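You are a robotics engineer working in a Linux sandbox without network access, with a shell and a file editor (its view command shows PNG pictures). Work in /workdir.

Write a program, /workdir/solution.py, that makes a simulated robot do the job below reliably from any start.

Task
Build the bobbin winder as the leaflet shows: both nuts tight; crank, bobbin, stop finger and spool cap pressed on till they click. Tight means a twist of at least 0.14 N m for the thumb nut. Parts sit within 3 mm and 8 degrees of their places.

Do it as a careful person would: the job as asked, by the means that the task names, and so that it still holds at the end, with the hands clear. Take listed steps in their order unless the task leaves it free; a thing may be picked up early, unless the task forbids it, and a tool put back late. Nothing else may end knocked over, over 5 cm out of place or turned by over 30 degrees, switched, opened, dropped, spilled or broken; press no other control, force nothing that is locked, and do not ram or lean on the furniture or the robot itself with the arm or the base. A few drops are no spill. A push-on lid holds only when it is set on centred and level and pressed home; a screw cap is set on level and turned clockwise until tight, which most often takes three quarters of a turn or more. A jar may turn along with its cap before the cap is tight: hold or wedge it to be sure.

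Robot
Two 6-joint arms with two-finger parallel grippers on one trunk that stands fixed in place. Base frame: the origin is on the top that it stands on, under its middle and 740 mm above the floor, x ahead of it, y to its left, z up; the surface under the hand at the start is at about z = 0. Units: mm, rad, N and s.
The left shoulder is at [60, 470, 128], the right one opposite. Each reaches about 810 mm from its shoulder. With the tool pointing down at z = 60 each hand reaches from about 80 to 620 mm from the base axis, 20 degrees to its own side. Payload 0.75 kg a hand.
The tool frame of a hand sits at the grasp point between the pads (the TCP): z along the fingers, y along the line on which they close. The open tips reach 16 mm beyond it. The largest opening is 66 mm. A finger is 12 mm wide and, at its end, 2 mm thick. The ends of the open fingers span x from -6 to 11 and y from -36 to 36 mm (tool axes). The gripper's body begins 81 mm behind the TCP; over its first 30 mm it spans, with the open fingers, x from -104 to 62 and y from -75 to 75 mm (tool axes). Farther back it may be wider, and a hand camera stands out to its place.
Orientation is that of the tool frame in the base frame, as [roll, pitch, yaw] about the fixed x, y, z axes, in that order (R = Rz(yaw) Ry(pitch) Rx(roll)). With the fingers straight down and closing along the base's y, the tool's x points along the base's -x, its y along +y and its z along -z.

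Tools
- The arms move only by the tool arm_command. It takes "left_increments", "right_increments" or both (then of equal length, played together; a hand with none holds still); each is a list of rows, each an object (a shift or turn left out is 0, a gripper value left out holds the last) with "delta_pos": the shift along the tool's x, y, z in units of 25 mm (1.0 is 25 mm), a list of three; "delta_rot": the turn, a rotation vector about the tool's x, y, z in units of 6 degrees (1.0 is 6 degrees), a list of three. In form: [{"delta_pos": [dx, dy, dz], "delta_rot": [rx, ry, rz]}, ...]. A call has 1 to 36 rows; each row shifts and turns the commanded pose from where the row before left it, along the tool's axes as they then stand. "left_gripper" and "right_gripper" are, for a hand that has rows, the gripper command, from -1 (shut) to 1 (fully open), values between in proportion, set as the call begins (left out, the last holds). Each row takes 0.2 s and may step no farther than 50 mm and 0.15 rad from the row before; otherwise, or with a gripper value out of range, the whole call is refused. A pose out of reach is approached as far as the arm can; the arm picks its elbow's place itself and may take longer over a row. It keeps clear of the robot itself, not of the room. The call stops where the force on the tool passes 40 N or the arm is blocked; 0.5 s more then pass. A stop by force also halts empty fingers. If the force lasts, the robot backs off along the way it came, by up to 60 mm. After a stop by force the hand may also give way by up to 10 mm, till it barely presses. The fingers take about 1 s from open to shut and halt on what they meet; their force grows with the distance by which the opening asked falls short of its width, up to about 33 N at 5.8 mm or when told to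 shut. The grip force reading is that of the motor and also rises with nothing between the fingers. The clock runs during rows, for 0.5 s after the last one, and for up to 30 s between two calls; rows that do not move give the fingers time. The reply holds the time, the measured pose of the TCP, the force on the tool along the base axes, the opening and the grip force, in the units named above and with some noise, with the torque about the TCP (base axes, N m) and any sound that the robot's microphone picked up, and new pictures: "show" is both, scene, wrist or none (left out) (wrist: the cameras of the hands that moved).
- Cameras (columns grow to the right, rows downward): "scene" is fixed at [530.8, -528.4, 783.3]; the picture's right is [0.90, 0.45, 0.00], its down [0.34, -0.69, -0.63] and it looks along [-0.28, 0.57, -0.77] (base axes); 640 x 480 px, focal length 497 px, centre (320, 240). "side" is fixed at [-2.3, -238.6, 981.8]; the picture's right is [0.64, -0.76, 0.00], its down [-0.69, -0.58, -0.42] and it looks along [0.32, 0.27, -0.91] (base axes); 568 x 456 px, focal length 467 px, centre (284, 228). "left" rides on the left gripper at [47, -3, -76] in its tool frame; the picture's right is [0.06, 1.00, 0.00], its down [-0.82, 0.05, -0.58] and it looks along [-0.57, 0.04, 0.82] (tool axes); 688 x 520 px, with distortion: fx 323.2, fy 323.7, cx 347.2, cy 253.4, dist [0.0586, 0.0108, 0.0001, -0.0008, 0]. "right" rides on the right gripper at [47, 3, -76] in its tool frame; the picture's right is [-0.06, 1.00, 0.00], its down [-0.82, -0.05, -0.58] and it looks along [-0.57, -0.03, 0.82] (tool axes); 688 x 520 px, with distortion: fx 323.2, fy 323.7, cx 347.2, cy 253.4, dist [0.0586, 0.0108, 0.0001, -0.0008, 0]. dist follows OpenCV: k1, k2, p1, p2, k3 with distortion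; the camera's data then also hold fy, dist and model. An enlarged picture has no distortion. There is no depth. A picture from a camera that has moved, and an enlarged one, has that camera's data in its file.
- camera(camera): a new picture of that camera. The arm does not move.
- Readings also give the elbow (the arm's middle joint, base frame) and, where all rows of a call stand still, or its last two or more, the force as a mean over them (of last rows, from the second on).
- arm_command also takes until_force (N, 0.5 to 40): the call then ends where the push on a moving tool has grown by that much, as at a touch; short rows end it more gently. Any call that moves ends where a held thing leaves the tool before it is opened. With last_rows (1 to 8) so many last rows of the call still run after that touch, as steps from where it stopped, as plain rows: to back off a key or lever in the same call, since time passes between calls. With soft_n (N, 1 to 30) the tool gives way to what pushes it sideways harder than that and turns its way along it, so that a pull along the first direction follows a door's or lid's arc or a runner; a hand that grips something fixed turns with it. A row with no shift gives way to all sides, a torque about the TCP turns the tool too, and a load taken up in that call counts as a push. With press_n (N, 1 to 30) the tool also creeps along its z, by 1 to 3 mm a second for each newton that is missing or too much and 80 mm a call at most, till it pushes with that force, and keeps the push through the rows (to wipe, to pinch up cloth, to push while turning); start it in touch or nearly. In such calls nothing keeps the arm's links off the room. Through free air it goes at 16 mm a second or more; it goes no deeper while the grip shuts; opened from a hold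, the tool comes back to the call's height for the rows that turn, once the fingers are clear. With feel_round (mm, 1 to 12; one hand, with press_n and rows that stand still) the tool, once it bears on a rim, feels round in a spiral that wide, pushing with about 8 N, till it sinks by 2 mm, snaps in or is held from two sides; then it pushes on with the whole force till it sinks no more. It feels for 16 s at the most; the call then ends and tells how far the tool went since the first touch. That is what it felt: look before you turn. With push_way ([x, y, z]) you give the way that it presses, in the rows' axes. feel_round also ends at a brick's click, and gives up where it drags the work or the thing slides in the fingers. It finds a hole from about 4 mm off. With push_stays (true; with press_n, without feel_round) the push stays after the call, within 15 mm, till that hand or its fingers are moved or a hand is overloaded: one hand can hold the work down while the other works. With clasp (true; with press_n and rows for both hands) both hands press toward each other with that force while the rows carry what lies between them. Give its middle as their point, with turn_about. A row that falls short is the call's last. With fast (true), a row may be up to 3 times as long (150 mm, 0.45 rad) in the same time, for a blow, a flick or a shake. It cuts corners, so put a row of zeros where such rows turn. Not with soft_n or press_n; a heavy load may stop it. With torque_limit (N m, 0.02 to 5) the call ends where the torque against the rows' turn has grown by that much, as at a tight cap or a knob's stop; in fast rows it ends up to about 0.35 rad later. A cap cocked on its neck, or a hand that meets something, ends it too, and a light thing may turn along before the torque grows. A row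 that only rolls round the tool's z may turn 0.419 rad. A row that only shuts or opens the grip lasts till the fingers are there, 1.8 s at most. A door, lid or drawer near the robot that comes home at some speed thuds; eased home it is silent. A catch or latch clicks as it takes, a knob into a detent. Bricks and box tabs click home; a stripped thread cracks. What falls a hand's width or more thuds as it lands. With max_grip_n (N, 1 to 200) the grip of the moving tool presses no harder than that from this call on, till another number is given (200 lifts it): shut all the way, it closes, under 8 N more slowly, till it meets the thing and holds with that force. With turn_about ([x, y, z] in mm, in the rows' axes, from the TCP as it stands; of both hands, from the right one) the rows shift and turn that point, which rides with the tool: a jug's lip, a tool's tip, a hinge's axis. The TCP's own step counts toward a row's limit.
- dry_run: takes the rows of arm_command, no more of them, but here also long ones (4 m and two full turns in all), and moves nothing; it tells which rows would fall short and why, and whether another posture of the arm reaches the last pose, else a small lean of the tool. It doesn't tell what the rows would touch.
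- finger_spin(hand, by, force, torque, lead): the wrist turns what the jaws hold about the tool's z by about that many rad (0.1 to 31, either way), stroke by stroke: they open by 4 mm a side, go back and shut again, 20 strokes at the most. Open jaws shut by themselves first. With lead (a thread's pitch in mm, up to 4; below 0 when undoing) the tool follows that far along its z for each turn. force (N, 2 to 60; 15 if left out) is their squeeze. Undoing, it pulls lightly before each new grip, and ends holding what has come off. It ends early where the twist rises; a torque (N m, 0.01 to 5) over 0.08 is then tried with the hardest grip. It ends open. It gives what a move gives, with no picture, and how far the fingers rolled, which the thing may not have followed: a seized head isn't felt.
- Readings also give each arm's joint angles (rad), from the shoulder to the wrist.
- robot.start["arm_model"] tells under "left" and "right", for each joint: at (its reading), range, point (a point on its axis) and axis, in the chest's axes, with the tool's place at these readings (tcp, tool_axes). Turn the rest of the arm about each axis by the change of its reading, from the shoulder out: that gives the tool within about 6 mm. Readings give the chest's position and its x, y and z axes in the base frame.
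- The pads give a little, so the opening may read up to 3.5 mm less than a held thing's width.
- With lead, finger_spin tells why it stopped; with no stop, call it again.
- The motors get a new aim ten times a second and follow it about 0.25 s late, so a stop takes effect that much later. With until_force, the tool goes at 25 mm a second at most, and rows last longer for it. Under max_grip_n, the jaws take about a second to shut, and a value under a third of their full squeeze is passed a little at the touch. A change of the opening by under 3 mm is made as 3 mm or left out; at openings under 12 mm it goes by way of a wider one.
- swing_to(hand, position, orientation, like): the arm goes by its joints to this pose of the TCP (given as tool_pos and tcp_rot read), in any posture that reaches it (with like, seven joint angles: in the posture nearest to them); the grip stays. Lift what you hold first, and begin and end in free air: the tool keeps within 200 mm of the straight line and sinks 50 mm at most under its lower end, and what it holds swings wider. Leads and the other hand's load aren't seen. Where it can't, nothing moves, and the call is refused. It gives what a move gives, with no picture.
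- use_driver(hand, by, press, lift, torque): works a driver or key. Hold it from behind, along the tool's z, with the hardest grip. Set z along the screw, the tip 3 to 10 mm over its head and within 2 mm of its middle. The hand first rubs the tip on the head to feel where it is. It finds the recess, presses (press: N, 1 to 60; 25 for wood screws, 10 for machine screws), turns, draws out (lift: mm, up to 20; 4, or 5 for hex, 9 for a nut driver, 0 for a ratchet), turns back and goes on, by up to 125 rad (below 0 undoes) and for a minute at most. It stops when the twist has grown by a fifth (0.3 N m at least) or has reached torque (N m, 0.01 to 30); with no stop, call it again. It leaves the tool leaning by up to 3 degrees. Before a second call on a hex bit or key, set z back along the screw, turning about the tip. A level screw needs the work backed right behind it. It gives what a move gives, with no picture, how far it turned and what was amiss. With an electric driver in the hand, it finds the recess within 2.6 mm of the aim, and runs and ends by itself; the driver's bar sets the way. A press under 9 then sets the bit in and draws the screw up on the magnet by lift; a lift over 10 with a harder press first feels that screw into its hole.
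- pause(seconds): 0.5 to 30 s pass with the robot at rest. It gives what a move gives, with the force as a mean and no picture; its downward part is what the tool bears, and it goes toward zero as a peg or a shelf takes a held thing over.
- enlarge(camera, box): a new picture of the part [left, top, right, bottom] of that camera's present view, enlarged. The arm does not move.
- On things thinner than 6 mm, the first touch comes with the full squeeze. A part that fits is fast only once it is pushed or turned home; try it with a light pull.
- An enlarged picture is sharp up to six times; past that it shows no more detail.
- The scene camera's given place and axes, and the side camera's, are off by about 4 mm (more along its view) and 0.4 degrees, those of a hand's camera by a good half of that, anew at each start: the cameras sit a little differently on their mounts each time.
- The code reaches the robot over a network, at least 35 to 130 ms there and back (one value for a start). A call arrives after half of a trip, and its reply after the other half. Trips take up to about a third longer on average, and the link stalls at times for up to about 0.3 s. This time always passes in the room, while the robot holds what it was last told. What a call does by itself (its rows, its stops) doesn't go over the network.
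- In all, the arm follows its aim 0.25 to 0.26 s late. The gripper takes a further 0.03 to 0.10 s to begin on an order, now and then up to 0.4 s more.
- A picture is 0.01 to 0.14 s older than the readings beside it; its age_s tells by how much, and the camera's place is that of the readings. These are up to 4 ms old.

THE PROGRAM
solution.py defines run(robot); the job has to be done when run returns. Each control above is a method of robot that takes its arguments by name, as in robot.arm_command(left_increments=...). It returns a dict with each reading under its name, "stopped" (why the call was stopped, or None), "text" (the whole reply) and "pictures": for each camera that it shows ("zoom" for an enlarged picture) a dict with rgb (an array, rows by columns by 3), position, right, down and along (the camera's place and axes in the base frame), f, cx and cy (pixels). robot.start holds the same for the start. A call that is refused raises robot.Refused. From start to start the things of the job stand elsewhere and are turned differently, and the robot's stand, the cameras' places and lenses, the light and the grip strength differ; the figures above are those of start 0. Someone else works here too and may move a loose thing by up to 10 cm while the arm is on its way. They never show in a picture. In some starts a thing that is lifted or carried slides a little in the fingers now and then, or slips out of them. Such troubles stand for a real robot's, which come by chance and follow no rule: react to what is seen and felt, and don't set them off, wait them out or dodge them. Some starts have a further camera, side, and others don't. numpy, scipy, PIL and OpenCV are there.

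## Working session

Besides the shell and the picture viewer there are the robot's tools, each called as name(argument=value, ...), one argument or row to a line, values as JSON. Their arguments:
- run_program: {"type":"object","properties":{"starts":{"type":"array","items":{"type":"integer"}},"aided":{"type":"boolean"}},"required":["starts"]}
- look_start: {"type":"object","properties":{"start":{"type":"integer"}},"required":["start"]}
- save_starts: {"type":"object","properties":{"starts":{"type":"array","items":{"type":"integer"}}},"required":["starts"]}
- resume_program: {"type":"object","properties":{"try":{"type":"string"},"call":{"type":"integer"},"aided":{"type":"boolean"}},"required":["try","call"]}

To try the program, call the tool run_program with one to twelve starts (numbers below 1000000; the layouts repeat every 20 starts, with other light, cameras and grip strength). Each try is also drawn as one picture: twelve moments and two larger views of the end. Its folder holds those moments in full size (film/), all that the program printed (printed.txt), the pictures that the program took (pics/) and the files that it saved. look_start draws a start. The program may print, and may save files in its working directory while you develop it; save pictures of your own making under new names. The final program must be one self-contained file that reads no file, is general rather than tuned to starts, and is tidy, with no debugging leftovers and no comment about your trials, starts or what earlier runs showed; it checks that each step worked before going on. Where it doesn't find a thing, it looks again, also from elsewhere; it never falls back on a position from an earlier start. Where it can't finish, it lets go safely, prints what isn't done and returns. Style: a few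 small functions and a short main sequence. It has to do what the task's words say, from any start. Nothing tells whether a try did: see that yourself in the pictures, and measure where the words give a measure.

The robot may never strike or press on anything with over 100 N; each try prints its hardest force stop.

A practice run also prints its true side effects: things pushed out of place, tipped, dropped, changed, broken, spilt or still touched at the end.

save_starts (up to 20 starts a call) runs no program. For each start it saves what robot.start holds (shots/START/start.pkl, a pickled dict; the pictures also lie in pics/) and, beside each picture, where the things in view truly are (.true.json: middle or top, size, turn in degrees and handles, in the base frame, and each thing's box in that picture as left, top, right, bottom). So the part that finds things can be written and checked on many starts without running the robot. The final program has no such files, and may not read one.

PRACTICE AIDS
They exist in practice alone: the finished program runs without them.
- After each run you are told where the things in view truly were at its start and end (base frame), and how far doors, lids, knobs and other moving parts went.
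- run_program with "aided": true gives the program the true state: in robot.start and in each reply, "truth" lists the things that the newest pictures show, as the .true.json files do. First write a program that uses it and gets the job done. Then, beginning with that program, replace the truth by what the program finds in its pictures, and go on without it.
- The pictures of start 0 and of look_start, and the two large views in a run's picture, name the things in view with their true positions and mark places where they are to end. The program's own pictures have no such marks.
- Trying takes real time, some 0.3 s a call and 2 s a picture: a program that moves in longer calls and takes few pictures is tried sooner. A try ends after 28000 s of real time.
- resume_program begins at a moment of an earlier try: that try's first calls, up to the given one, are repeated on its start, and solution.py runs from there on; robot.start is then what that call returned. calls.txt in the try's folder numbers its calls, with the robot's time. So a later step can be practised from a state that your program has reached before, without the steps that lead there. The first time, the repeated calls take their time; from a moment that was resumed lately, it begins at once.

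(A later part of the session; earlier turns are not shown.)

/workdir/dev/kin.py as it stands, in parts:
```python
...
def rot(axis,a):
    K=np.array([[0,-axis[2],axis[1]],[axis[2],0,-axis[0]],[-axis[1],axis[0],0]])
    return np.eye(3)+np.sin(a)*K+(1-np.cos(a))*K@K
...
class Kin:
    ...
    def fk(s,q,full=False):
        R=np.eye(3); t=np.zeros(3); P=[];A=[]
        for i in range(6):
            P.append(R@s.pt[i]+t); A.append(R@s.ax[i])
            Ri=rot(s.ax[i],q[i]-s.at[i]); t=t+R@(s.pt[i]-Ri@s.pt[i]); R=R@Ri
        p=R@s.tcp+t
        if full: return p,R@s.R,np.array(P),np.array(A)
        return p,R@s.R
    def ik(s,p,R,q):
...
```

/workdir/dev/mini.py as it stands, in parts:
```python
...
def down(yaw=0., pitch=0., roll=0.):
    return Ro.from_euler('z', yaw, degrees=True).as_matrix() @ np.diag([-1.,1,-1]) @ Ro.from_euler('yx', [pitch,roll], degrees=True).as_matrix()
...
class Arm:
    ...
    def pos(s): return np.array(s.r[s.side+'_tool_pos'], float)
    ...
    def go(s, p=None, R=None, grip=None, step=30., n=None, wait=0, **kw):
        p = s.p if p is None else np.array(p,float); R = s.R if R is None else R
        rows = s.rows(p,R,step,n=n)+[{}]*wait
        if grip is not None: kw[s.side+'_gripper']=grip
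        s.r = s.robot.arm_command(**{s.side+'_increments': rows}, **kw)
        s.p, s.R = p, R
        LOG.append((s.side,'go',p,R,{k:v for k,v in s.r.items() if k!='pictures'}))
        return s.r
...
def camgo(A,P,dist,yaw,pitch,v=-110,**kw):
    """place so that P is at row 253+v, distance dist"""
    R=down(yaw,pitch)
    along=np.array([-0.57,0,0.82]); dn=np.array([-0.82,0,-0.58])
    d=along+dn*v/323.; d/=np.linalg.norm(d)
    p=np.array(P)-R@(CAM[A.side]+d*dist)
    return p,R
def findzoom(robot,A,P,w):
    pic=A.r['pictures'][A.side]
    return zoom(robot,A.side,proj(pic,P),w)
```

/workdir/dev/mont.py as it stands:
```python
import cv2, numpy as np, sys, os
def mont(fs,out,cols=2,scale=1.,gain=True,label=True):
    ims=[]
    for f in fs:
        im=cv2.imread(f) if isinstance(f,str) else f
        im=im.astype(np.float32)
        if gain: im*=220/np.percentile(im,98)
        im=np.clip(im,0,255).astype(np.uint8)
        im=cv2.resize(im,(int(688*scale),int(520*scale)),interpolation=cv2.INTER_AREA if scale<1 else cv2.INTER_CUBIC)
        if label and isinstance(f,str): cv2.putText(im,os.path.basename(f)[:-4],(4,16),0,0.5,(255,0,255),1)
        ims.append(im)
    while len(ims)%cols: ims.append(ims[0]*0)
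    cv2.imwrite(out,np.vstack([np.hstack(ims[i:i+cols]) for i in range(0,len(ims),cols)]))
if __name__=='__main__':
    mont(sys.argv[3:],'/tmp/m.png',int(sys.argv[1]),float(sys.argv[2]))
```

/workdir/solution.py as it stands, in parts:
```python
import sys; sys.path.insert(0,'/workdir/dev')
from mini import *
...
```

```bash
cd /workdir; grep -v "^ax" runs/007_start0/printed.txt | cut -c1-1500; grep "^ax" runs/007_start0/printed.txt | sed 's/ikchk.*F/F/' | awk 'NR%2==0'
```

```text
{'stopped': None, 'text': 'right hand would fall short: row 2 (row 2: the arm is stretched; short by 376.0 mm and 0.0 rad; no clear posture reaches the last pose from here)', 'right hand would fall short': 'row 2 (row 2: the arm is stretched; short by 376.0 mm and 0.0 rad; no clear posture reaches the last pose from here)', 'pictures': {}}
clock: 3.4
left_tool_pos: [251.8, 298.6, 248.7]
left_tcp_rot: [-3.138, 0.0, 3.14]
left_ft_force: [4.4, -4.5, 2.6]
left_ft_torque: [-0.09, -0.21, 0.06]
left_width: 65.9
left_grasp_force: 0.0
left_joint angles: [0.728, -0.335, 0.0, 1.848, 0.003, 1.628, 0.724]
left_elbow: [28.1, 498.2, 431.0]
right_tool_pos: [221.3, -60.5, 115.7]
right_tcp_rot: [-3.129, -0.004, -3.14]
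right_ft_force: [1.8, 3.5, 3.3]
right_ft_torque: [-0.2, 0.09, 0.02]
right_width: 65.9
right_grasp_force: 0.1
right_joint angles: [1.196, 0.326, 0.0, 1.504, 0.0, 1.323, 1.194]
right_elbow: [115.8, -328.0, 393.0]
chest position: [-0.2, -0.0, 128.1]
chest axes: [[1.0, 0.0, 0.0], [0.0, 1.0, 0.0], [0.0, 0.0, 1.0]]
swing 3.4 pos [221.3 -60.5 115.7] err [ 1.3 -0.5 -4.3] dq [-2.75 12.36 -3.93 -0.95  4.75 -4.12] ikchk [-0.67  1.94  0.14 -0.17  0.04 -1.  ] F [1.8, 3.5, 3.3]
wait 5.0 pos [220.6 -60.7 114.9] err [ 0.6 -0.7 -5.1] dq [-2.12 12.71 -1.68  0.61  3.82 -2.91] ikchk [-1.05  0.28 -1.62  1.39  1.11 -1.79] F [2.6, 4.3, 3.4]
wait 6.5 pos [220.4 -60.8 114.6] err [ 0.4 -0.8 -5.4] dq [-1.78 12.43 -0.23  0.62  2.64 -2.57] ikchk [-0.71  0.01 -0.16  1.39 -0.08 -1.45] F [1.1, 2.6, 2.1]
wait 8.1 pos [220.2 -61.3 114.2] err [ 0.2 -1.3 -5.8] dq [-1.78 11.03  3.3   0.62  0.52 -2.57] ikchk [-0.7  -1.39  1.36  1.39 -2.2  -1.44] F [0.3, 2.0, 2.1]
ax0 1 9.6 pos [222.1 -61.7 114.2] err [-1.9 -1.7 -5.8] dq [ 2.66  8.48  7.16 -0.2   1.06  2.08] F [-2.5, -4.4, -1.0]
ax0 1 11.1 pos [225.9 -62.5 114.7] err [-2.1 -2.5 -5.3] dq [ 2.3   3.24 13.38 -0.11 -3.07  3.89] F [-4.9, -10.4, -1.7]
ax0 1 12.6 pos [229.7 -63.1 114.1] err [-2.3 -3.1 -5.9] dq [ 2.18  1.64 17.88 -0.22 -5.97  3.8 ] F [-5.7, -10.1, -1.2]
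ax0 1 14.1 pos [233.  -62.  114.7] err [-3.  -2.  -5.3] dq [ 4.58  3.46 12.99 -0.34 -2.91  4.04] F [-4.7, -10.7, -2.4]
ax0 -1 15.6 pos [233.  -61.7 115. ] err [ 1.  -1.7 -5. ] dq [-3.42  9.28  3.04 -0.34  1.22 -3.96] F [0.3, -1.1, 0.7]
ax0 -1 17.1 pos [228.9 -61.1 113.6] err [ 0.9 -1.1 -6.4] dq [-2.58 12.79  2.55 -0.57 -0.86 -0.88] F [1.8, 4.5, 1.8]
ax0 -1 18.6 pos [225.2 -61.  112.3] err [ 1.2 -1.  -7.7] dq [-3.14 18.14 -1.05 -0.51  2.77 -3.67] F [3.0, 6.5, 2.7]
ax0 -1 20.2 pos [220.8 -60.9 110.2] err [ 0.8 -0.9 -9.8] dq [-2.48 22.78 -0.75  0.08  2.29 -3.01] F [3.5, 6.5, 2.7]
ax0 -1 21.7 pos [217.1 -61.  108.6] err [  1.1  -1.  -11.4] dq [-3.05 26.98 -1.47 -0.25  2.91 -3.71] F [3.3, 7.7, 2.1]
ax0 -1 23.2 pos [214.  -61.2 106.5] err [  2.   -1.2 -13.5] dq [-5.2  31.45 -0.86 -0.12  0.98 -3.73] F [4.0, 9.3, 1.2]
ax0 -1 24.7 pos [209.1 -60.8 105.8] err [  1.1  -0.8 -14.2] dq [-2.88 34.98 -3.61 -0.28  4.3  -3.59] F [2.9, 8.1, 0.6]
ax0 -1 26.2 pos [205.4 -61.  104.1] err [  1.4  -1.  -15.9] dq [-3.78 38.41 -2.72 -0.06  3.15 -4.59] F [4.2, 10.9, 0.8]
ax0 1 27.7 pos [205.7 -61.4 104.1] err [ -2.3  -1.4 -15.9] dq [ 3.49 33.37  4.88  0.89  0.92  3.4 ] F [1.9, 8.3, 0.5]
ax0 1 29.2 pos [209.5 -62.6 104.3] err [ -2.5  -2.6 -15.7] dq [ 3.06 29.23 10.4   0.58 -0.46  4.23] F [-0.8, -1.2, -3.4]
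ax0 1 30.7 pos [213.2 -63.7 104.9] err [ -2.8  -3.7 -15.1] dq [ 3.42 23.22 17.36 -0.96 -3.98  5.06] F [-2.2, -3.4, -2.2]
ax0 1 32.2 pos [217.2 -62.4 107.5] err [ -2.8  -2.4 -12.5] dq [ 3.64 19.42 13.86  0.74 -4.52  4.89] F [-3.3, -6.2, -4.0]
ax1 1 33.7 pos [218.4 -59.  112.7] err [-1.6 -3.  -7.3] dq [ 0.67  7.05 14.48  0.6  -3.54  2.04] F [-3.7, -9.4, -2.7]
ax1 1 35.2 pos [219.7 -55.4 114.6] err [-0.3 -3.4 -5.4] dq [-2.5   1.41 16.45  0.89 -6.18 -1.16] F [-3.5, -11.4, -2.2]
ax1 1 36.8 pos [219.5 -51.3 114.7] err [-0.5 -3.3 -5.3] dq [-1.65  2.51 14.37  0.18 -3.33 -2.13] F [-2.7, -11.0, -1.8]
ax1 1 38.3 pos [220.1 -47.9 114.2] err [ 0.1 -3.9 -5.8] dq [-3.35  1.64 17.38  0.23 -5.48 -1.84] F [-3.4, -10.5, -3.2]
ax1 -1 39.8 pos [220.1 -47.8 114.2] err [ 0.1  0.2 -5.8] dq [-0.14 14.53 -2.62  0.2   1.63 -0.62] F [2.2, 4.3, 2.7]
ax1 -1 41.3 pos [218.7 -52.  109.2] err [ -1.3   0.  -10.8] dq [ 2.74 26.52 -3.65 -0.07  5.54  4.23] F [2.4, 8.2, 1.8]
ax1 -1 42.8 pos [218.8 -56.2 103.9] err [ -1.2  -0.2 -16.1] dq [ 2.37 38.09 -2.74 -0.01  3.83  3.71] F [4.1, 10.3, 1.6]
ax1 -1 44.3 pos [218.  -60.4 101.1] err [ -2.   -0.4 -18.9] dq [ 3.91 42.9   0.15 -0.01  1.51  5.18] F [3.3, 11.9, 0.3]
ax1 -1 45.8 pos [217.8 -64.4 101.5] err [ -2.2  -0.4 -18.5] dq [ 4.52 40.95  2.27 -0.35 -0.89  5.91] F [3.5, 12.4, 0.5]
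ax1 -1 47.3 pos [217.9 -67.8 102. ] err [ -2.1   0.2 -18. ] dq [ 4.9  42.48 -1.3  -0.48  1.15  6.33] F [5.0, 12.1, 0.0]
ax1 -1 48.8 pos [218.4 -72.3 102.5] err [ -1.6  -0.3 -17.5] dq [ 3.52 41.2  -0.54 -0.69  1.67  5.01] F [4.3, 12.1, -0.1]
ax1 -1 50.3 pos [218.3 -75.9 103.1] err [ -1.7   0.1 -16.9] dq [ 4.   41.17 -2.09 -0.44  2.33  5.43] F [4.8, 11.9, 0.9]
ax1 1 51.8 pos [218.4 -75.8 103.5] err [ -1.6  -3.8 -16.5] dq [ 0.35 29.27 14.11 -0.45 -1.97  1.78] F [-1.2, -3.1, -4.3]
ax1 1 53.3 pos [219.6 -71.7 108.3] err [ -0.4  -3.7 -11.7] dq [-2.39 16.46 16.08  0.14 -5.99 -1.96] F [-2.5, -6.9, -3.2]
ax1 1 54.9 pos [220.2 -67.7 114.1] err [ 0.2 -3.7 -5.9] dq [-3.55  3.14 15.73 -0.03 -5.31 -4.17] F [-3.1, -10.3, -2.2]
ax1 1 56.4 pos [219.7 -63.6 114.6] err [-0.3 -3.6 -5.4] dq [-2.71  1.06 17.08  0.79 -6.44 -3.54] F [-3.2, -10.4, -2.8]
ax2 1 57.9 pos [219.7 -63.2 117.1] err [-0.3 -3.2 -6.9] dq [-1.88  5.18 15.97 -0.34 -6.67 -2.24] F [-3.3, -10.4, -3.2]
ax2 1 59.4 pos [219.6 -63.1 119.6] err [-0.4 -3.1 -8.4] dq [-2.1   8.07 16.74  0.84 -7.73 -1.96] F [-4.2, -9.3, -2.9]
ax2 1 60.9 pos [219.6 -62.9 122.2] err [-0.4 -2.9 -9.8] dq [-1.7  12.21 15.28  0.3  -6.32 -1.26] F [-3.7, -8.3, -3.3]
ax2 1 62.4 pos [219.5 -63.2 124.2] err [ -0.5  -3.2 -11.8] dq [-1.24 14.25 19.04 -0.81 -9.34 -0.56] F [-2.8, -6.1, -4.8]
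ax2 -1 63.9 pos [219.6 -62.4 124.6] err [-0.4 -2.4 -7.4] dq [-1.45 11.19  8.57  0.67  0.47 -1.26] F [-0.4, -1.4, 0.6]
ax2 -1 65.4 pos [220.2 -60.8 124.3] err [ 0.2 -0.8 -3.7] dq [-1.44  8.41  0.01  0.8   3.26 -2.05] F [2.1, 3.7, 3.4]
ax2 -1 67.0 pos [220.2 -60.4 121.3] err [ 0.2 -0.4 -2.7] dq [-0.93  5.98  0.24  0.39  1.02 -1.44] F [1.3, 3.5, 3.3]
ax2 -1 68.5 pos [219.8 -60.7 118.6] err [-0.2 -0.7 -1.4] dq [-0.67  2.33  1.29  1.16  1.74 -0.37] F [2.3, 2.0, 4.1]
ax2 -1 70.0 pos [220.  -60.1 115.9] err [ 0.  -0.1 -0.1] dq [-0.33  2.44 -3.36  0.57  4.99  0.12] F [0.9, 1.8, 4.1]
ax2 -1 71.5 pos [220.  -60.1 111.6] err [ 0.  -0.1 -0.4] dq [-0.33  2.71 -2.74  0.58  4.11  0.1 ] F [0.8, 1.0, 4.1]
ax2 -1 73.1 pos [219.5 -61.1 106.7] err [-0.5 -1.1 -1.3] dq [0.06 0.59 3.63 0.2  0.78 0.59] F [0.2, 0.4, 4.0]
ax2 -1 74.6 pos [219.7 -60.8 102.8] err [-0.3 -0.8 -1.2] dq [-0.28  1.07  2.55  0.58  0.45  0.14] F [1.0, 2.5, 4.3]
ax2 1 76.1 pos [219.1 -61.9 102.2] err [-0.9 -1.9 -5.8] dq [-0.03  6.47 10.33  0.83 -5.12 -0.71] F [-2.4, -7.6, -1.6]
ax2 1 77.6 pos [218.8 -63.4 103.1] err [-1.2 -3.4 -8.9] dq [-0.84 10.82 14.53  1.29 -3.83 -0.9 ] F [-3.4, -8.8, -3.2]
ax2 1 79.3 pos [218.8 -62.8 105.8] err [ -1.2  -2.8 -10.2] dq [-0.18 14.17 13.88  0.92 -5.59 -0.13] F [-3.0, -7.2, -2.8]
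ax2 1 80.8 pos [218.5 -63.5 106.8] err [ -1.5  -3.5 -13.2] dq [ 0.02 18.3  18.02  0.6  -7.55  0.3 ] F [-2.5, -6.6, -3.8]
```

```bash
cd /workdir; cat > dev/an1.py <<'E'
import sys,pickle; sys.path.insert(0,'/workdir/dev')
from kin import *
import cv2
np.set_printoptions(precision=3, suppress=True, linewidth=200)
def scatter(ax,x,y,W=500,H=330,title=''):
    im=np.full((H,W,3),255,np.uint8)
    x=np.array(x);y=np.array(y)
    X=(x-x.min())/(np.ptp(x)+1e-9)*(W-40)+20; Y=H-20-(y-y.min())/(np.ptp(y)+1e-9)*(H-50)
    for a,b in zip(X,Y): cv2.circle(im,(int(a),int(b)),2,(200,0,0),-1)
    cv2.putText(im,f'{title} x {x.min():.3g}..{x.max():.3g} y {y.min():.3g}..{y.max():.3g}',(5,15),0,0.45,(0,0,0),1)
    ax.append(im)
if __name__=='__main__':
    st=pickle.load(open('shots/0/start.pkl','rb')); K=Kin(st,'right')
    L=pickle.load(open(sys.argv[1]+'/log.pkl','rb'))
    D=[];T=[]
    for side,_,p,R,r in L:
        if side!='right': continue
        q=np.array(r['right_joint angles'])[J]
        qm=K.ik(np.array(r['right_tool_pos']),Ro.from_euler('xyz',r['right_tcp_rot']).as_matrix(),q); qc=K.ik(p,R,q)
        p0,R0,P,A=K.fk(qm,True)
        T.append(np.cross(A,p0-P)@np.array(r['right_ft_force'])/1000+A@np.array(r['right_ft_torque'])); D.append(qm-qc)
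    D=np.array(D);T=np.array(T); ax=[]
    for j in range(6):
        print(j,np.polyfit(D[:,j],T[:,j],1)); scatter(ax,1000*D[:,j],T[:,j],title=f'J{j+1}')
    cv2.imwrite('/tmp/m.png',np.vstack([np.hstack(ax[:3]),np.hstack(ax[3:])]))
E
python3 dev/an1.py runs/007_start0
```

```text
0 [53.273 -0.012]
1 [-4.721  0.18 ]
2 [330.328  -2.031]
3 [-20.772  -0.025]
4 [-301.077   -0.214]
5 [ 5.302 -0.009]
```

View /tmp/m.png

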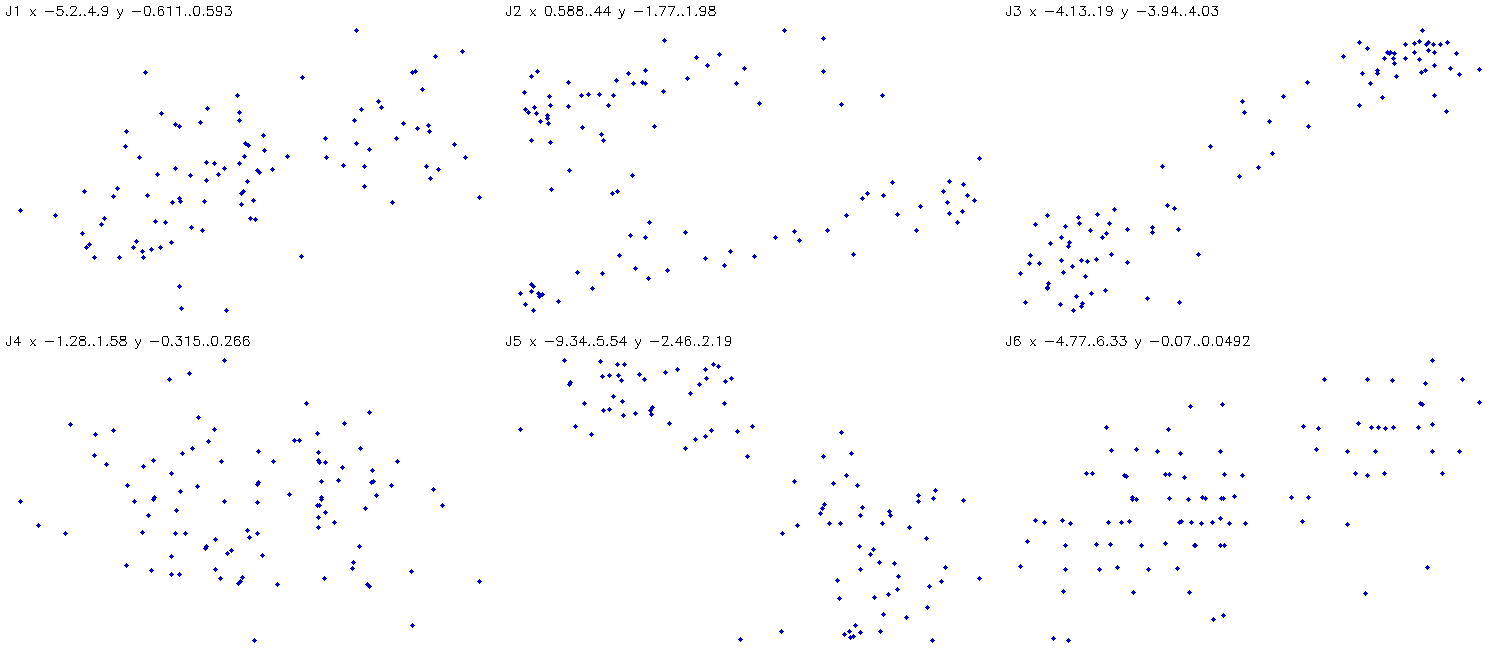

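```bash
cd /workdir; cat > solution.py <<'E'
import sys; sys.path.insert(0,'/workdir/dev')
from mini import *
from kin import *
def run(robot):
    L,R=Arm(robot,'left'),Arm(robot,'right')
    L.go([250,300,250],down())
    K=Kin(robot.start,'right')
    def tell(tag):
        q=np.array(R.r['right_joint angles'])[J]
        qm=K.ik(R.pos(),R.rot(),q); qc=K.ik(R.p,R.R,q)
        ex=[l for l in R.r['text'].split('\n') if not l.startswith(('left','right_','chest','clock','right j'))]
        print(tag,R.r['clock'],'pos',R.pos(),'err',np.round(R.pos()-R.p,1),'dq',np.round(1000*(qm-qc),0),'F',R.r['right_ft_force'],R.r['right_ft_torque'],ex)
    p=np.array([110,-90,120.])
    R.r=robot.swing_to(hand='right',position=list(p),orientation=[np.pi,0,np.pi]); R.p,R.R=p,down(); tell('swing')
    R.go(grip=-1); R.go([110,-90,35]); tell('near')
    for z in list(range(30,-42,-6))+list(range(-30,42,12)):
        R.go([110,-90,z],wait=2); tell(f'z{z}')
        if R.r['stopped']: R.p,R.R=R.pos(),R.rot()
    R.go([110,-90,50]); R.go([110,-90,35]); tell('near')
    R.go([110,-90,-20],until_force=4,step=5); tell('until')
    R.p,R.R=R.pos(),R.rot()
    R.go(wait=3); tell('wait')
    R.go(wait=10,press_n=10); tell('press10')
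    R.go(wait=3); tell('wait')
    R.go(wait=15,press_n=25); tell('press25')
    R.go(wait=3); tell('wait')
    R.go(R.p+[0,0,40]); tell('up')
E
```

```text
(no output)
```

run_program(
  starts=[0],
)

```text
start 0: the program ran to its end; ended at 40 s after 31 calls; force stops 11, the hardest at 57 N; side effects: none; picture: runs/008_start0/film.png
truly, at the start (base frame, mm): drive wheel middle [409.0, -213.0, 24.0], turned -56.0 degrees; idler hub middle [338.0, 364.0, 7.0], turned 83.0 degrees; rubber tyre middle [362.0, 229.0, 5.0], turned -157.0 degrees; spindle middle [430.0, 352.0, 23.0], turned 24.0 degrees; bridge plate middle [338.0, -53.0, 16.0], turned -100.0 degrees; spool pin middle [296.0, 150.0, 49.0], turned -89.0 degrees; felt pad middle [294.0, 254.0, 20.0], turned -89.0 degrees; thread spool middle [203.0, 394.0, 26.0], turned -97.0 degrees; thread guide middle [295.0, 202.0, 32.0], turned -89.0 degrees; thumb nut middle [481.0, -251.0, 7.0], turned 100.0 degrees; thumb nut middle [266.0, -340.0, 7.0], turned 145.0 degrees; crank middle [185.0, -277.0, 8.0], turned 6.0 degrees; bobbin middle [325.0, 68.0, 6.0], turned 76.0 degrees; stop finger middle [277.0, -193.0, 6.0], turned -72.0 degrees; spool cap middle [59.0, -181.0, 6.0], turned -130.0 degrees; pin rest middle [295.0, 202.0, 13.0], turned -89.0 degrees
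truly, at the end (base frame, mm): drive wheel middle [409.0, -213.0, 24.0], turned -56.0 degrees; idler hub middle [338.0, 364.0, 7.0], turned 83.0 degrees; rubber tyre middle [362.0, 229.0, 5.0], turned -157.0 degrees; spindle middle [430.0, 352.0, 23.0], turned 24.0 degrees; bridge plate middle [338.0, -53.0, 16.0], turned -100.0 degrees; spool pin middle [296.0, 150.0, 49.0], turned -89.0 degrees; felt pad middle [294.0, 254.0, 20.0], turned -89.0 degrees; thread spool middle [203.0, 394.0, 26.0], turned -97.0 degrees; thread guide middle [295.0, 202.0, 32.0], turned -89.0 degrees; thumb nut middle [481.0, -251.0, 7.0], turned 100.0 degrees; thumb nut middle [266.0, -340.0, 7.0], turned 145.0 degrees; crank middle [185.0, -277.0, 8.0], turned 6.0 degrees; bobbin middle [325.0, 68.0, 6.0], turned 76.0 degrees; stop finger middle [277.0, -193.0, 6.0], turned -72.0 degrees; spool cap middle [59.0, -181.0, 6.0], turned -130.0 degrees; winder base middle [220.0, -20.0, 29.0], turned -90.0 degrees
os [110.2 -82.   20.5] err [ 0.2  8.  26.5] dq [  1. -54. -29.   2.  52.   1.] F [0.0, -5.5, 1.8] [0.13, -0.01, 0.05] ['stops so far: 10, the hardest at 57 N', 'stopped in row 3 (right hand): the force on the tool passed its limit at 48 N (the readings are from after the stop); the commanded pose is now the measured one']
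z6 23.6 pos [110.5 -82.3  20.5] err [ 0.5  7.7 14.5] dq [  0. -26. -19.   3.  15.  -0.] F [-0.9, -1.7, 24.9] [-0.64, 0.18, 0.02] ['stops so far: 10, the hardest at 57 N']
z18 25.3 pos [110.6 -84.3  21. ] err [0.6 5.7 3. ] dq [  1.   0. -10.  -1.  -9.   6.] F [0.5, 3.0, 1.6] [0.29, 0.03, -0.05] ['stops so far: 10, the hardest at 57 N']
z30 26.5 pos [109.8 -92.2  20.6] err [-0.2 -2.2 -9.4] dq [ 1. 25.  0. -5. -2.  9.] F [0.8, 1.9, -5.7] [0.23, 0.01, -0.05] ['stops so far: 10, the hardest at 57 N']
near 28.0 pos [110.5 -86.8  39.3] err [0.5 3.2 4.3] dq [  1.  -4. -10.  -4.   5.   8.] F [1.1, 2.6, 3.3] [-0.24, 0.09, -0.03] ['stops so far: 10, the hardest at 57 N']
until 29.8 pos [110.4 -85.5  20.9] err [ 0.4  4.5 40.9] dq [  2. -96. -32.  -5. 107.   9.] F [-0.4, -2.7, 1.8] [0.18, -0.08, 0.03] ['stops so far: 10, the hardest at 57 N', "stopped in row 7 (right hand): the force on the tool changed by as much as was asked; the commanded pose now lies on the row's line, as far along as the tool got"]
wait 31.2 pos [110.2 -85.4  21. ] err [-0.2  0.1  0.1] dq [-0.  0. -1.  3.  1. -3.] F [-0.4, -2.6, -1.2] [0.16, -0.09, 0.02] ['stops so far: 10, the hardest at 57 N']
press10 33.9 pos [110.4 -83.9  20.8] err [ 0.   1.6 -0.1] dq [ 0.  2. -2.  2. -5. -1.] F [-1.4, -11.7, 13.5] [-0.45, 0.14, 0.01] ['stops so far: 10, the hardest at 57 N']
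wait 35.3 pos [110.3 -83.8  20.9] err [-0.1  1.7  0. ] dq [ 0.  2. -3.  1. -5. -1.] F [-2.4, -11.9, 16.0] [-0.33, 0.15, 0.04] ['stops so far: 10, the hardest at 57 N']
press25 36.7 pos [110.4 -83.9  20.9] err [0.  1.6 0. ] dq [-0.  2. -2.  3. -5. -7.] F [0.5, -4.2, 6.2] [0.0, -0.02, 0.05] ['stops so far: 11, the hardest at 57 N', 'stopped in row 5 (right hand): the force on the tool passed its limit at 40 N (the readings are from after the stop); the commanded pose is now the measured one']
wait 38.9 pos [110.3 -83.4  21.2] err [-0.1  2.1  0.3] dq [ 1.  2. -3. -2. -6.  2.] F [0.2, 2.1, 4.4] [-0.31, 0.1, 0.02] ['stops so far: 11, the hardest at 57 N']
up 39.8 pos [109.5 -87.8  48.8] err [ -0.9  -2.3 -12.1] dq [  1.  26.  10.   2. -16.   1.] F [-0.7, 0.2, -6.4] [0.2, -0.07, 0.01] ['stops so far: 11, the hardest at 57 N']
```

```bash
cd /workdir; head -12 runs/008_start0/printed.txt
```

```text
swing 3.6 pos [111.3 -90.3 106.5] err [  1.3  -0.3 -13.5] dq [-3. 42. -9. -2. 11. -0.] F [1.8, 10.9, 0.1] [-0.2, 0.05, 0.02] []
near 6.3 pos [109.8 -90.   36.5] err [-0.2  0.   1.5] dq [ 1. -1. -5. -1.  9.  3.] F [0.5, 1.8, 4.0] [-0.21, 0.02, 0.02] []
z30 7.5 pos [109.7 -90.3  30.2] err [-0.3 -0.3  0.2] dq [ 1.  2. -3. -1.  7.  3.] F [-0.2, 2.0, 4.2] [-0.24, 0.0, 0.02] []
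z24 8.7 pos [109.9 -90.5  24.8] err [-0.1 -0.5  0.8] dq [ 0. -1. -2. -1.  6.  2.] F [0.0, 2.4, 4.3] [-0.28, 0.01, 0.04] []
z18 9.8 pos [109.9 -90.4  19. ] err [-0.1 -0.4  1. ] dq [ 0. -0. -4. -1. 10.  3.] F [-1.1, 0.9, 11.3] [-0.23, 0.06, 0.03] []
z12 11.0 pos [109.9 -90.4  18.9] err [-0.1 -0.4  6.9] dq [  0. -14.  -6.  -0.  22.   0.] F [-1.6, -4.6, 25.5] [-0.48, 0.2, 0.08] []
z6 12.1 pos [109.9 -90.4  18.8] err [-0.1 -0.4 12.8] dq [  0. -28.  -9.   0.  35.  -2.] F [-1.7, -11.7, 38.0] [-0.63, 0.35, 0.09] []
z0 13.0 pos [109.8 -89.5  19. ] err [-0.2  0.5 19. ] dq [  0. -42. -12.   1.  46.  -2.] F [-0.3, 0.0, -2.0] [0.21, -0.09, 0.02] ['stops so far: 1, the hardest at 52 N', 'stopped in row 2 (right hand): the force on the tool passed its limit at 52 N (the readings are from after the stop); the commanded pose is now the measured one']
z-6 14.0 pos [109.9 -87.8  18.9] err [-0.1  2.2 24.9] dq [  1. -56. -15.   1.  52.  -5.] F [-0.4, -4.1, 3.1] [0.16, -0.02, 0.07] ['stops so far: 2, the hardest at 52 N', 'stopped in row 3 (right hand): the force on the tool passed its limit at 48 N (the readings are from after the stop); the commanded pose is now the measured one']
z-12 15.2 pos [109.8 -86.6  19. ] err [-0.2  3.4 31. ] dq [  0. -67. -25.   4.  74. -13.] F [1.1, 2.8, 3.3] [-0.07, -0.02, 0.09] ['stops so far: 3, the hardest at 52 N', 'stopped in row 3 (right hand): the force on the tool passed its limit at 51 N (the readings are from after the stop); the commanded pose is now the measured one']
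z-18 16.2 pos [110.1 -85.9  19.4] err [ 0.1  4.1 37.4] dq [  1. -83. -27.   1.  86.  -6.] F [-0.2, 2.0, -0.3] [0.08, -0.06, 0.0] ['stops so far: 4, the hardest at 57 N', 'stopped in row 3 (right hand): the force on the tool passed its limit at 57 N (the readings are from after the stop); the commanded pose is now the measured one']
z-24 17.3 pos [110.1 -84.4  19.3] err [ 0.1  5.6 43.3] dq [  1. -92. -40.  -0. 113.   4.] F [-1.5, -3.6, 3.6] [0.12, -0.04, 0.1] ['stops so far: 5, the hardest at 57 N', 'stopped in row 3 (right hand): the force on the tool passed its limit at 47 N (the readings are from after the stop); the commanded pose is now the measured one']
```

```bash
cd /workdir
grep -h -o '{"name": "winder base[^}]*}' shots/5/pics/*.true.json | head -1
cat >> dev/mini.py <<'E'
def swing(A,p,R):
    A.r=A.robot.swing_to(hand=A.side,position=list(map(float,p)),orientation=list(map(float,Ro.from_matrix(R).as_euler('xyz')))); A.p,A.R=np.array(p,float),R
E
cat > solution.py <<'E'
import sys; sys.path.insert(0,'/workdir/dev')
from mini import *
from kin import *
def run(robot):
    L,R=Arm(robot,'left'),Arm(robot,'right')
    L.go([250,300,250],down())
    swing(R,[220,-60,200],down())
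    B=np.array([220,-20,0.]); out=[]
    t0=time.time()
    for yaw,pitch,dist in [(0,32,260),(0,-30,240),(60,-30,240),(-40,0,240)]:
        p,Rr=camgo(R,B+[0,0,20],dist,yaw,pitch,v=-110); p[2]=max(p[2],100)
        R.go(p,Rr,wait=3,show='wrist'); R.tell(); out.append(R.r)
        for P in ([210,-105,25],[210,-55,25],[210,0,25],[210,45,25],[255,20,35],[252,55,25],[240,75,25]):
            out.append(findzoom(robot,R,np.array(P),110))
    print(time.time()-t0)
    pickle.dump(out,open('base.pkl','wb'))
E
```

```text
{"name": "winder base", "centre": [270.0, -70.0, 29.0], "size": [250.0, 104.0, 58.0], "yaw": -90.0, "tilt": 0, "foot_top_z": [0.0, 58.0], "box": [-46, -41, 2, 25]}
```

run_program(
  starts=[0],
)

```text
start 0: the program ran to its end; ended at 18 s after 34 calls; force stops 0; side effects: none; picture: runs/009_start0/film.png
truly, at the start (base frame, mm): drive wheel middle [409.0, -213.0, 24.0], turned -56.0 degrees; idler hub middle [338.0, 364.0, 7.0], turned 83.0 degrees; rubber tyre middle [362.0, 229.0, 5.0], turned -157.0 degrees; spindle middle [430.0, 352.0, 23.0], turned 24.0 degrees; bridge plate middle [338.0, -53.0, 16.0], turned -100.0 degrees; spool pin middle [296.0, 150.0, 49.0], turned -89.0 degrees; felt pad middle [294.0, 254.0, 20.0], turned -89.0 degrees; thread spool middle [203.0, 394.0, 26.0], turned -97.0 degrees; thread guide middle [295.0, 202.0, 32.0], turned -89.0 degrees; thumb nut middle [481.0, -251.0, 7.0], turned 100.0 degrees; thumb nut middle [266.0, -340.0, 7.0], turned 145.0 degrees; crank middle [185.0, -277.0, 8.0], turned 6.0 degrees; bobbin middle [325.0, 68.0, 6.0], turned 76.0 degrees; stop finger middle [277.0, -193.0, 6.0], turned -72.0 degrees; spool cap middle [59.0, -181.0, 6.0], turned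 -130.0 degrees; pin rest middle [295.0, 202.0, 13.0], turned -89.0 degrees
truly, at the end (base frame, mm): drive wheel middle [409.0, -213.0, 24.0], turned -56.0 degrees; idler hub middle [338.0, 364.0, 7.0], turned 83.0 degrees; rubber tyre middle [362.0, 229.0, 5.0], turned -157.0 degrees; spindle middle [430.0, 352.0, 23.0], turned 24.0 degrees; bridge plate middle [338.0, -53.0, 16.0], turned -100.0 degrees; spool pin middle [296.0, 150.0, 49.0], turned -89.0 degrees; felt pad middle [294.0, 254.0, 20.0], turned -89.0 degrees; thread spool middle [203.0, 394.0, 26.0], turned -97.0 degrees; thread guide middle [295.0, 202.0, 32.0], turned -89.0 degrees; thumb nut middle [481.0, -251.0, 7.0], turned 100.0 degrees; thumb nut middle [266.0, -340.0, 7.0], turned 145.0 degrees; crank middle [185.0, -277.0, 8.0], turned 6.0 degrees; bobbin middle [325.0, 68.0, 6.0], turned 76.0 degrees; stop finger middle [277.0, -193.0, 6.0], turned -72.0 degrees; spool cap middle [59.0, -181.0, 6.0], turned -130.0 degrees; winder base middle [220.0, -20.0, 29.0], turned -90.0 degrees
 t 5.3 cmd [291.48 -23.   180.5 ] err [-0.98 -0.2  -6.3 ] rerr [-1.    0.32  0.02] F [-11.9, -15.1, -5.0] w 65.9 0.0 
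 t 8.9 cmd [126.22 -23.   144.56] err [ -0.52   1.   -12.76] rerr [-1.27  0.31  0.16] F [-0.4, 9.0, -0.2] w 65.9 0.1 
 t 12.3 cmd [ 175.71 -102.72  144.56] err [  0.29   0.92 -12.16] rerr [-1.98  0.41 -0.16] F [1.5, 10.7, 0.1] w 65.9 0.1 
 t 17.1 cmd [203.56 -10.13 174.76] err [-1.06 -1.97 -5.56] rerr [-1.02  0.17  0.71] F [-5.0, -13.6, -4.7] w 65.9 0.1 
21.705472230911255
```

```bash
cd /workdir; ls runs/009_start0/pics/*zoom.png | sed -n 8,19p | xargs python3 dev/mont.py 4 0.7
```

```text
(no output)
```

View /tmp/m.png

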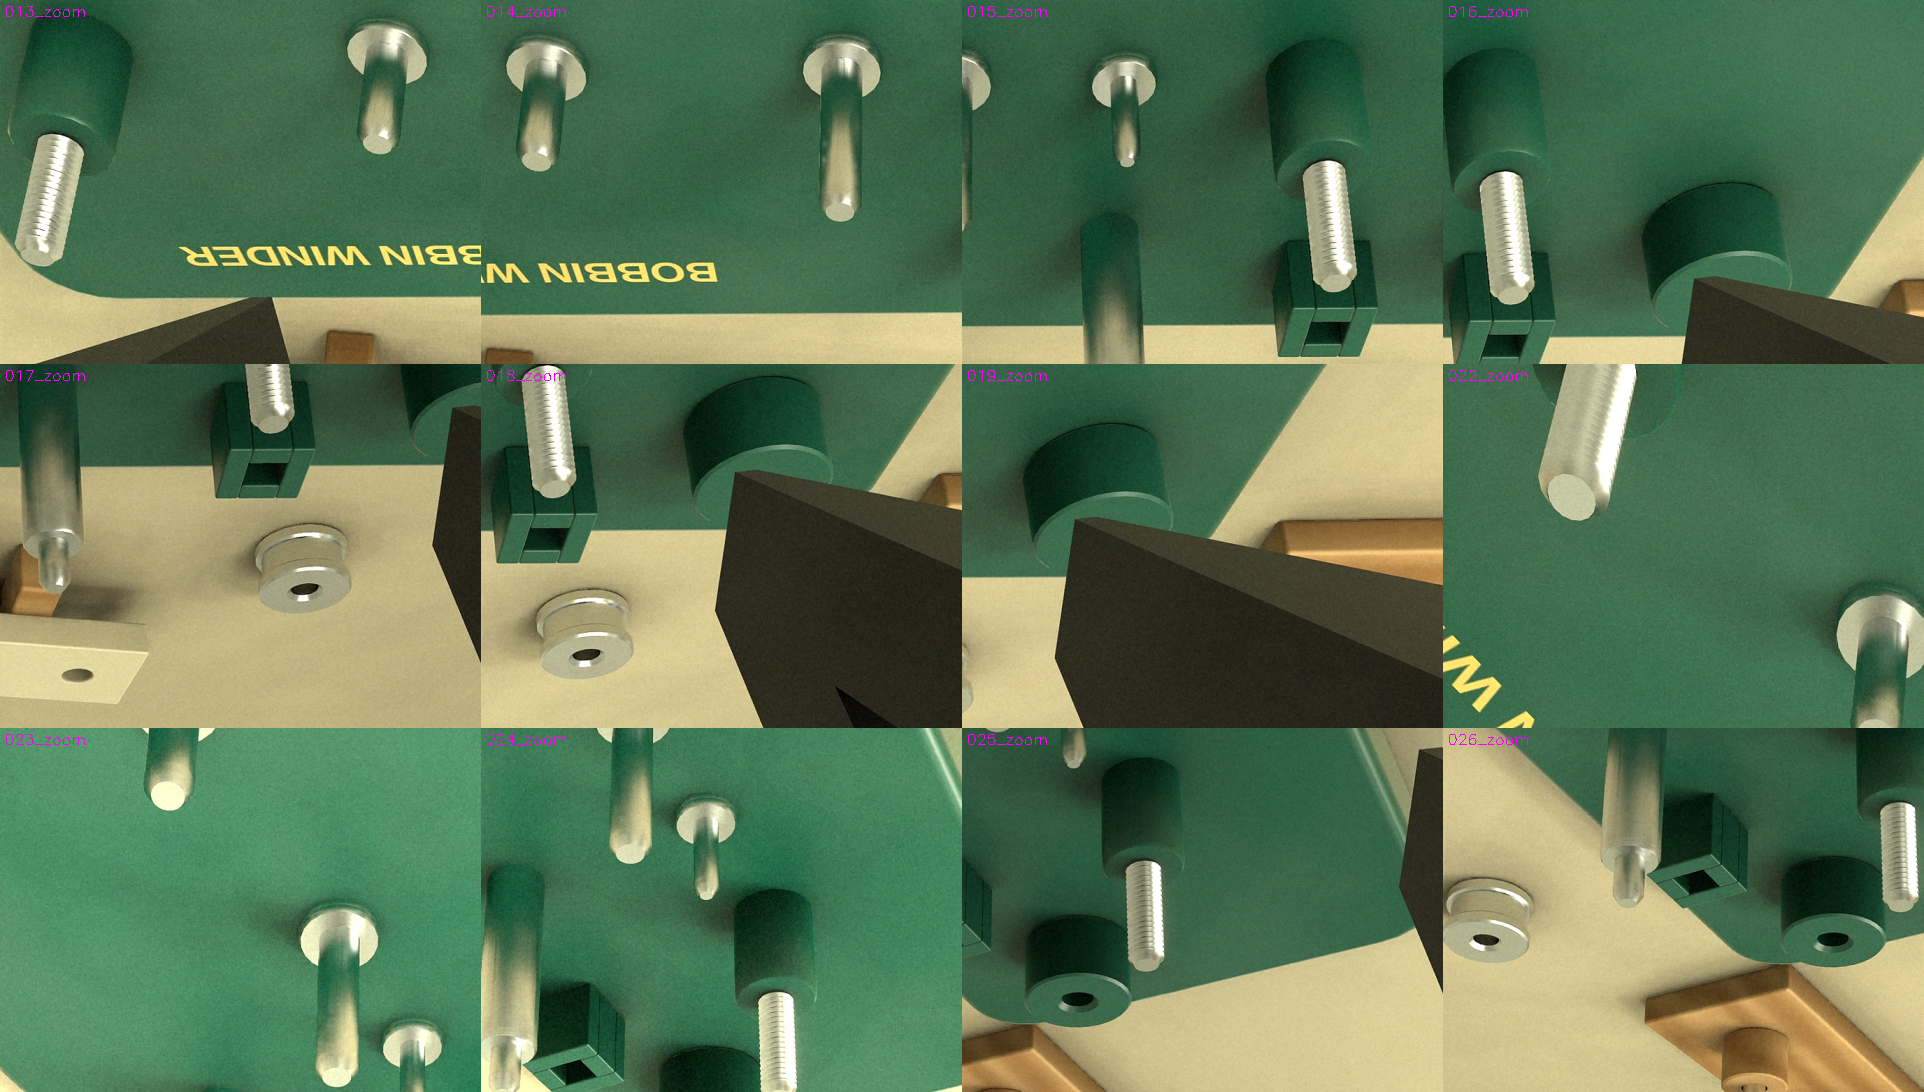

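```bash
cd /workdir; cat > dev/ortho.py <<'E'
import numpy as np, cv2, json, sys
def load(f):
    j=json.load(open(f[:-3]+'json')); j={k:(np.array(v) if isinstance(v,list) else v) for k,v in j.items()}
    j['rgb']=cv2.imread(f)[...,::-1].copy(); return j
def ortho(pic,z,x0,x1,y0,y1,s=4):
    X,Y=np.meshgrid(np.arange(x1,x0,-1/s),np.arange(y1,y0,-1/s),indexing='ij')
    P=np.stack([X,Y,X*0+z],-1)-pic['position']
    u=P@pic['right']/(P@pic['along']); v=P@pic['down']/(P@pic['along'])
    k=pic.get('dist',np.zeros(5)); r2=u*u+v*v; d=1+k[0]*r2+k[1]*r2*r2
    im=cv2.remap(pic['rgb'],(pic['cx']+pic['f']*u*d).astype(np.float32),(pic['cy']+pic['f']*v*d).astype(np.float32),cv2.INTER_CUBIC)
    im=np.clip(im*(220/np.percentile(im,98)),0,255).astype(np.uint8)[...,::-1].copy()
    for y in range(int(y0)//20*20,int(y1),20):
        cv2.line(im,(int((y1-y)*s),0),(int((y1-y)*s),12),(255,0,255)); cv2.putText(im,str(y),(int((y1-y)*s)-10,25),0,.4,(255,0,255))
    for x in range(int(x0)//20*20,int(x1),20):
        cv2.line(im,(0,int((x1-x)*s)),(12,int((x1-x)*s)),(255,0,255)); cv2.putText(im,str(x),(14,int((x1-x)*s)+4),0,.4,(255,0,255))
    return im
if __name__=='__main__':
    cv2.imwrite('/tmp/m.png',np.vstack([ortho(load(f),14,150,300,-170,130,5) for f in sys.argv[1:]]))
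E
ls runs/009_start0/pics/*right.png; python3 dev/ortho.py runs/005_start0/pics/024_right.png runs/005_start0/pics/027_right.png
```

```text
runs/009_start0/pics/000_right.png
runs/009_start0/pics/003_right.png
runs/009_start0/pics/012_right.png
runs/009_start0/pics/020_right.png
runs/009_start0/pics/029_right.png
```

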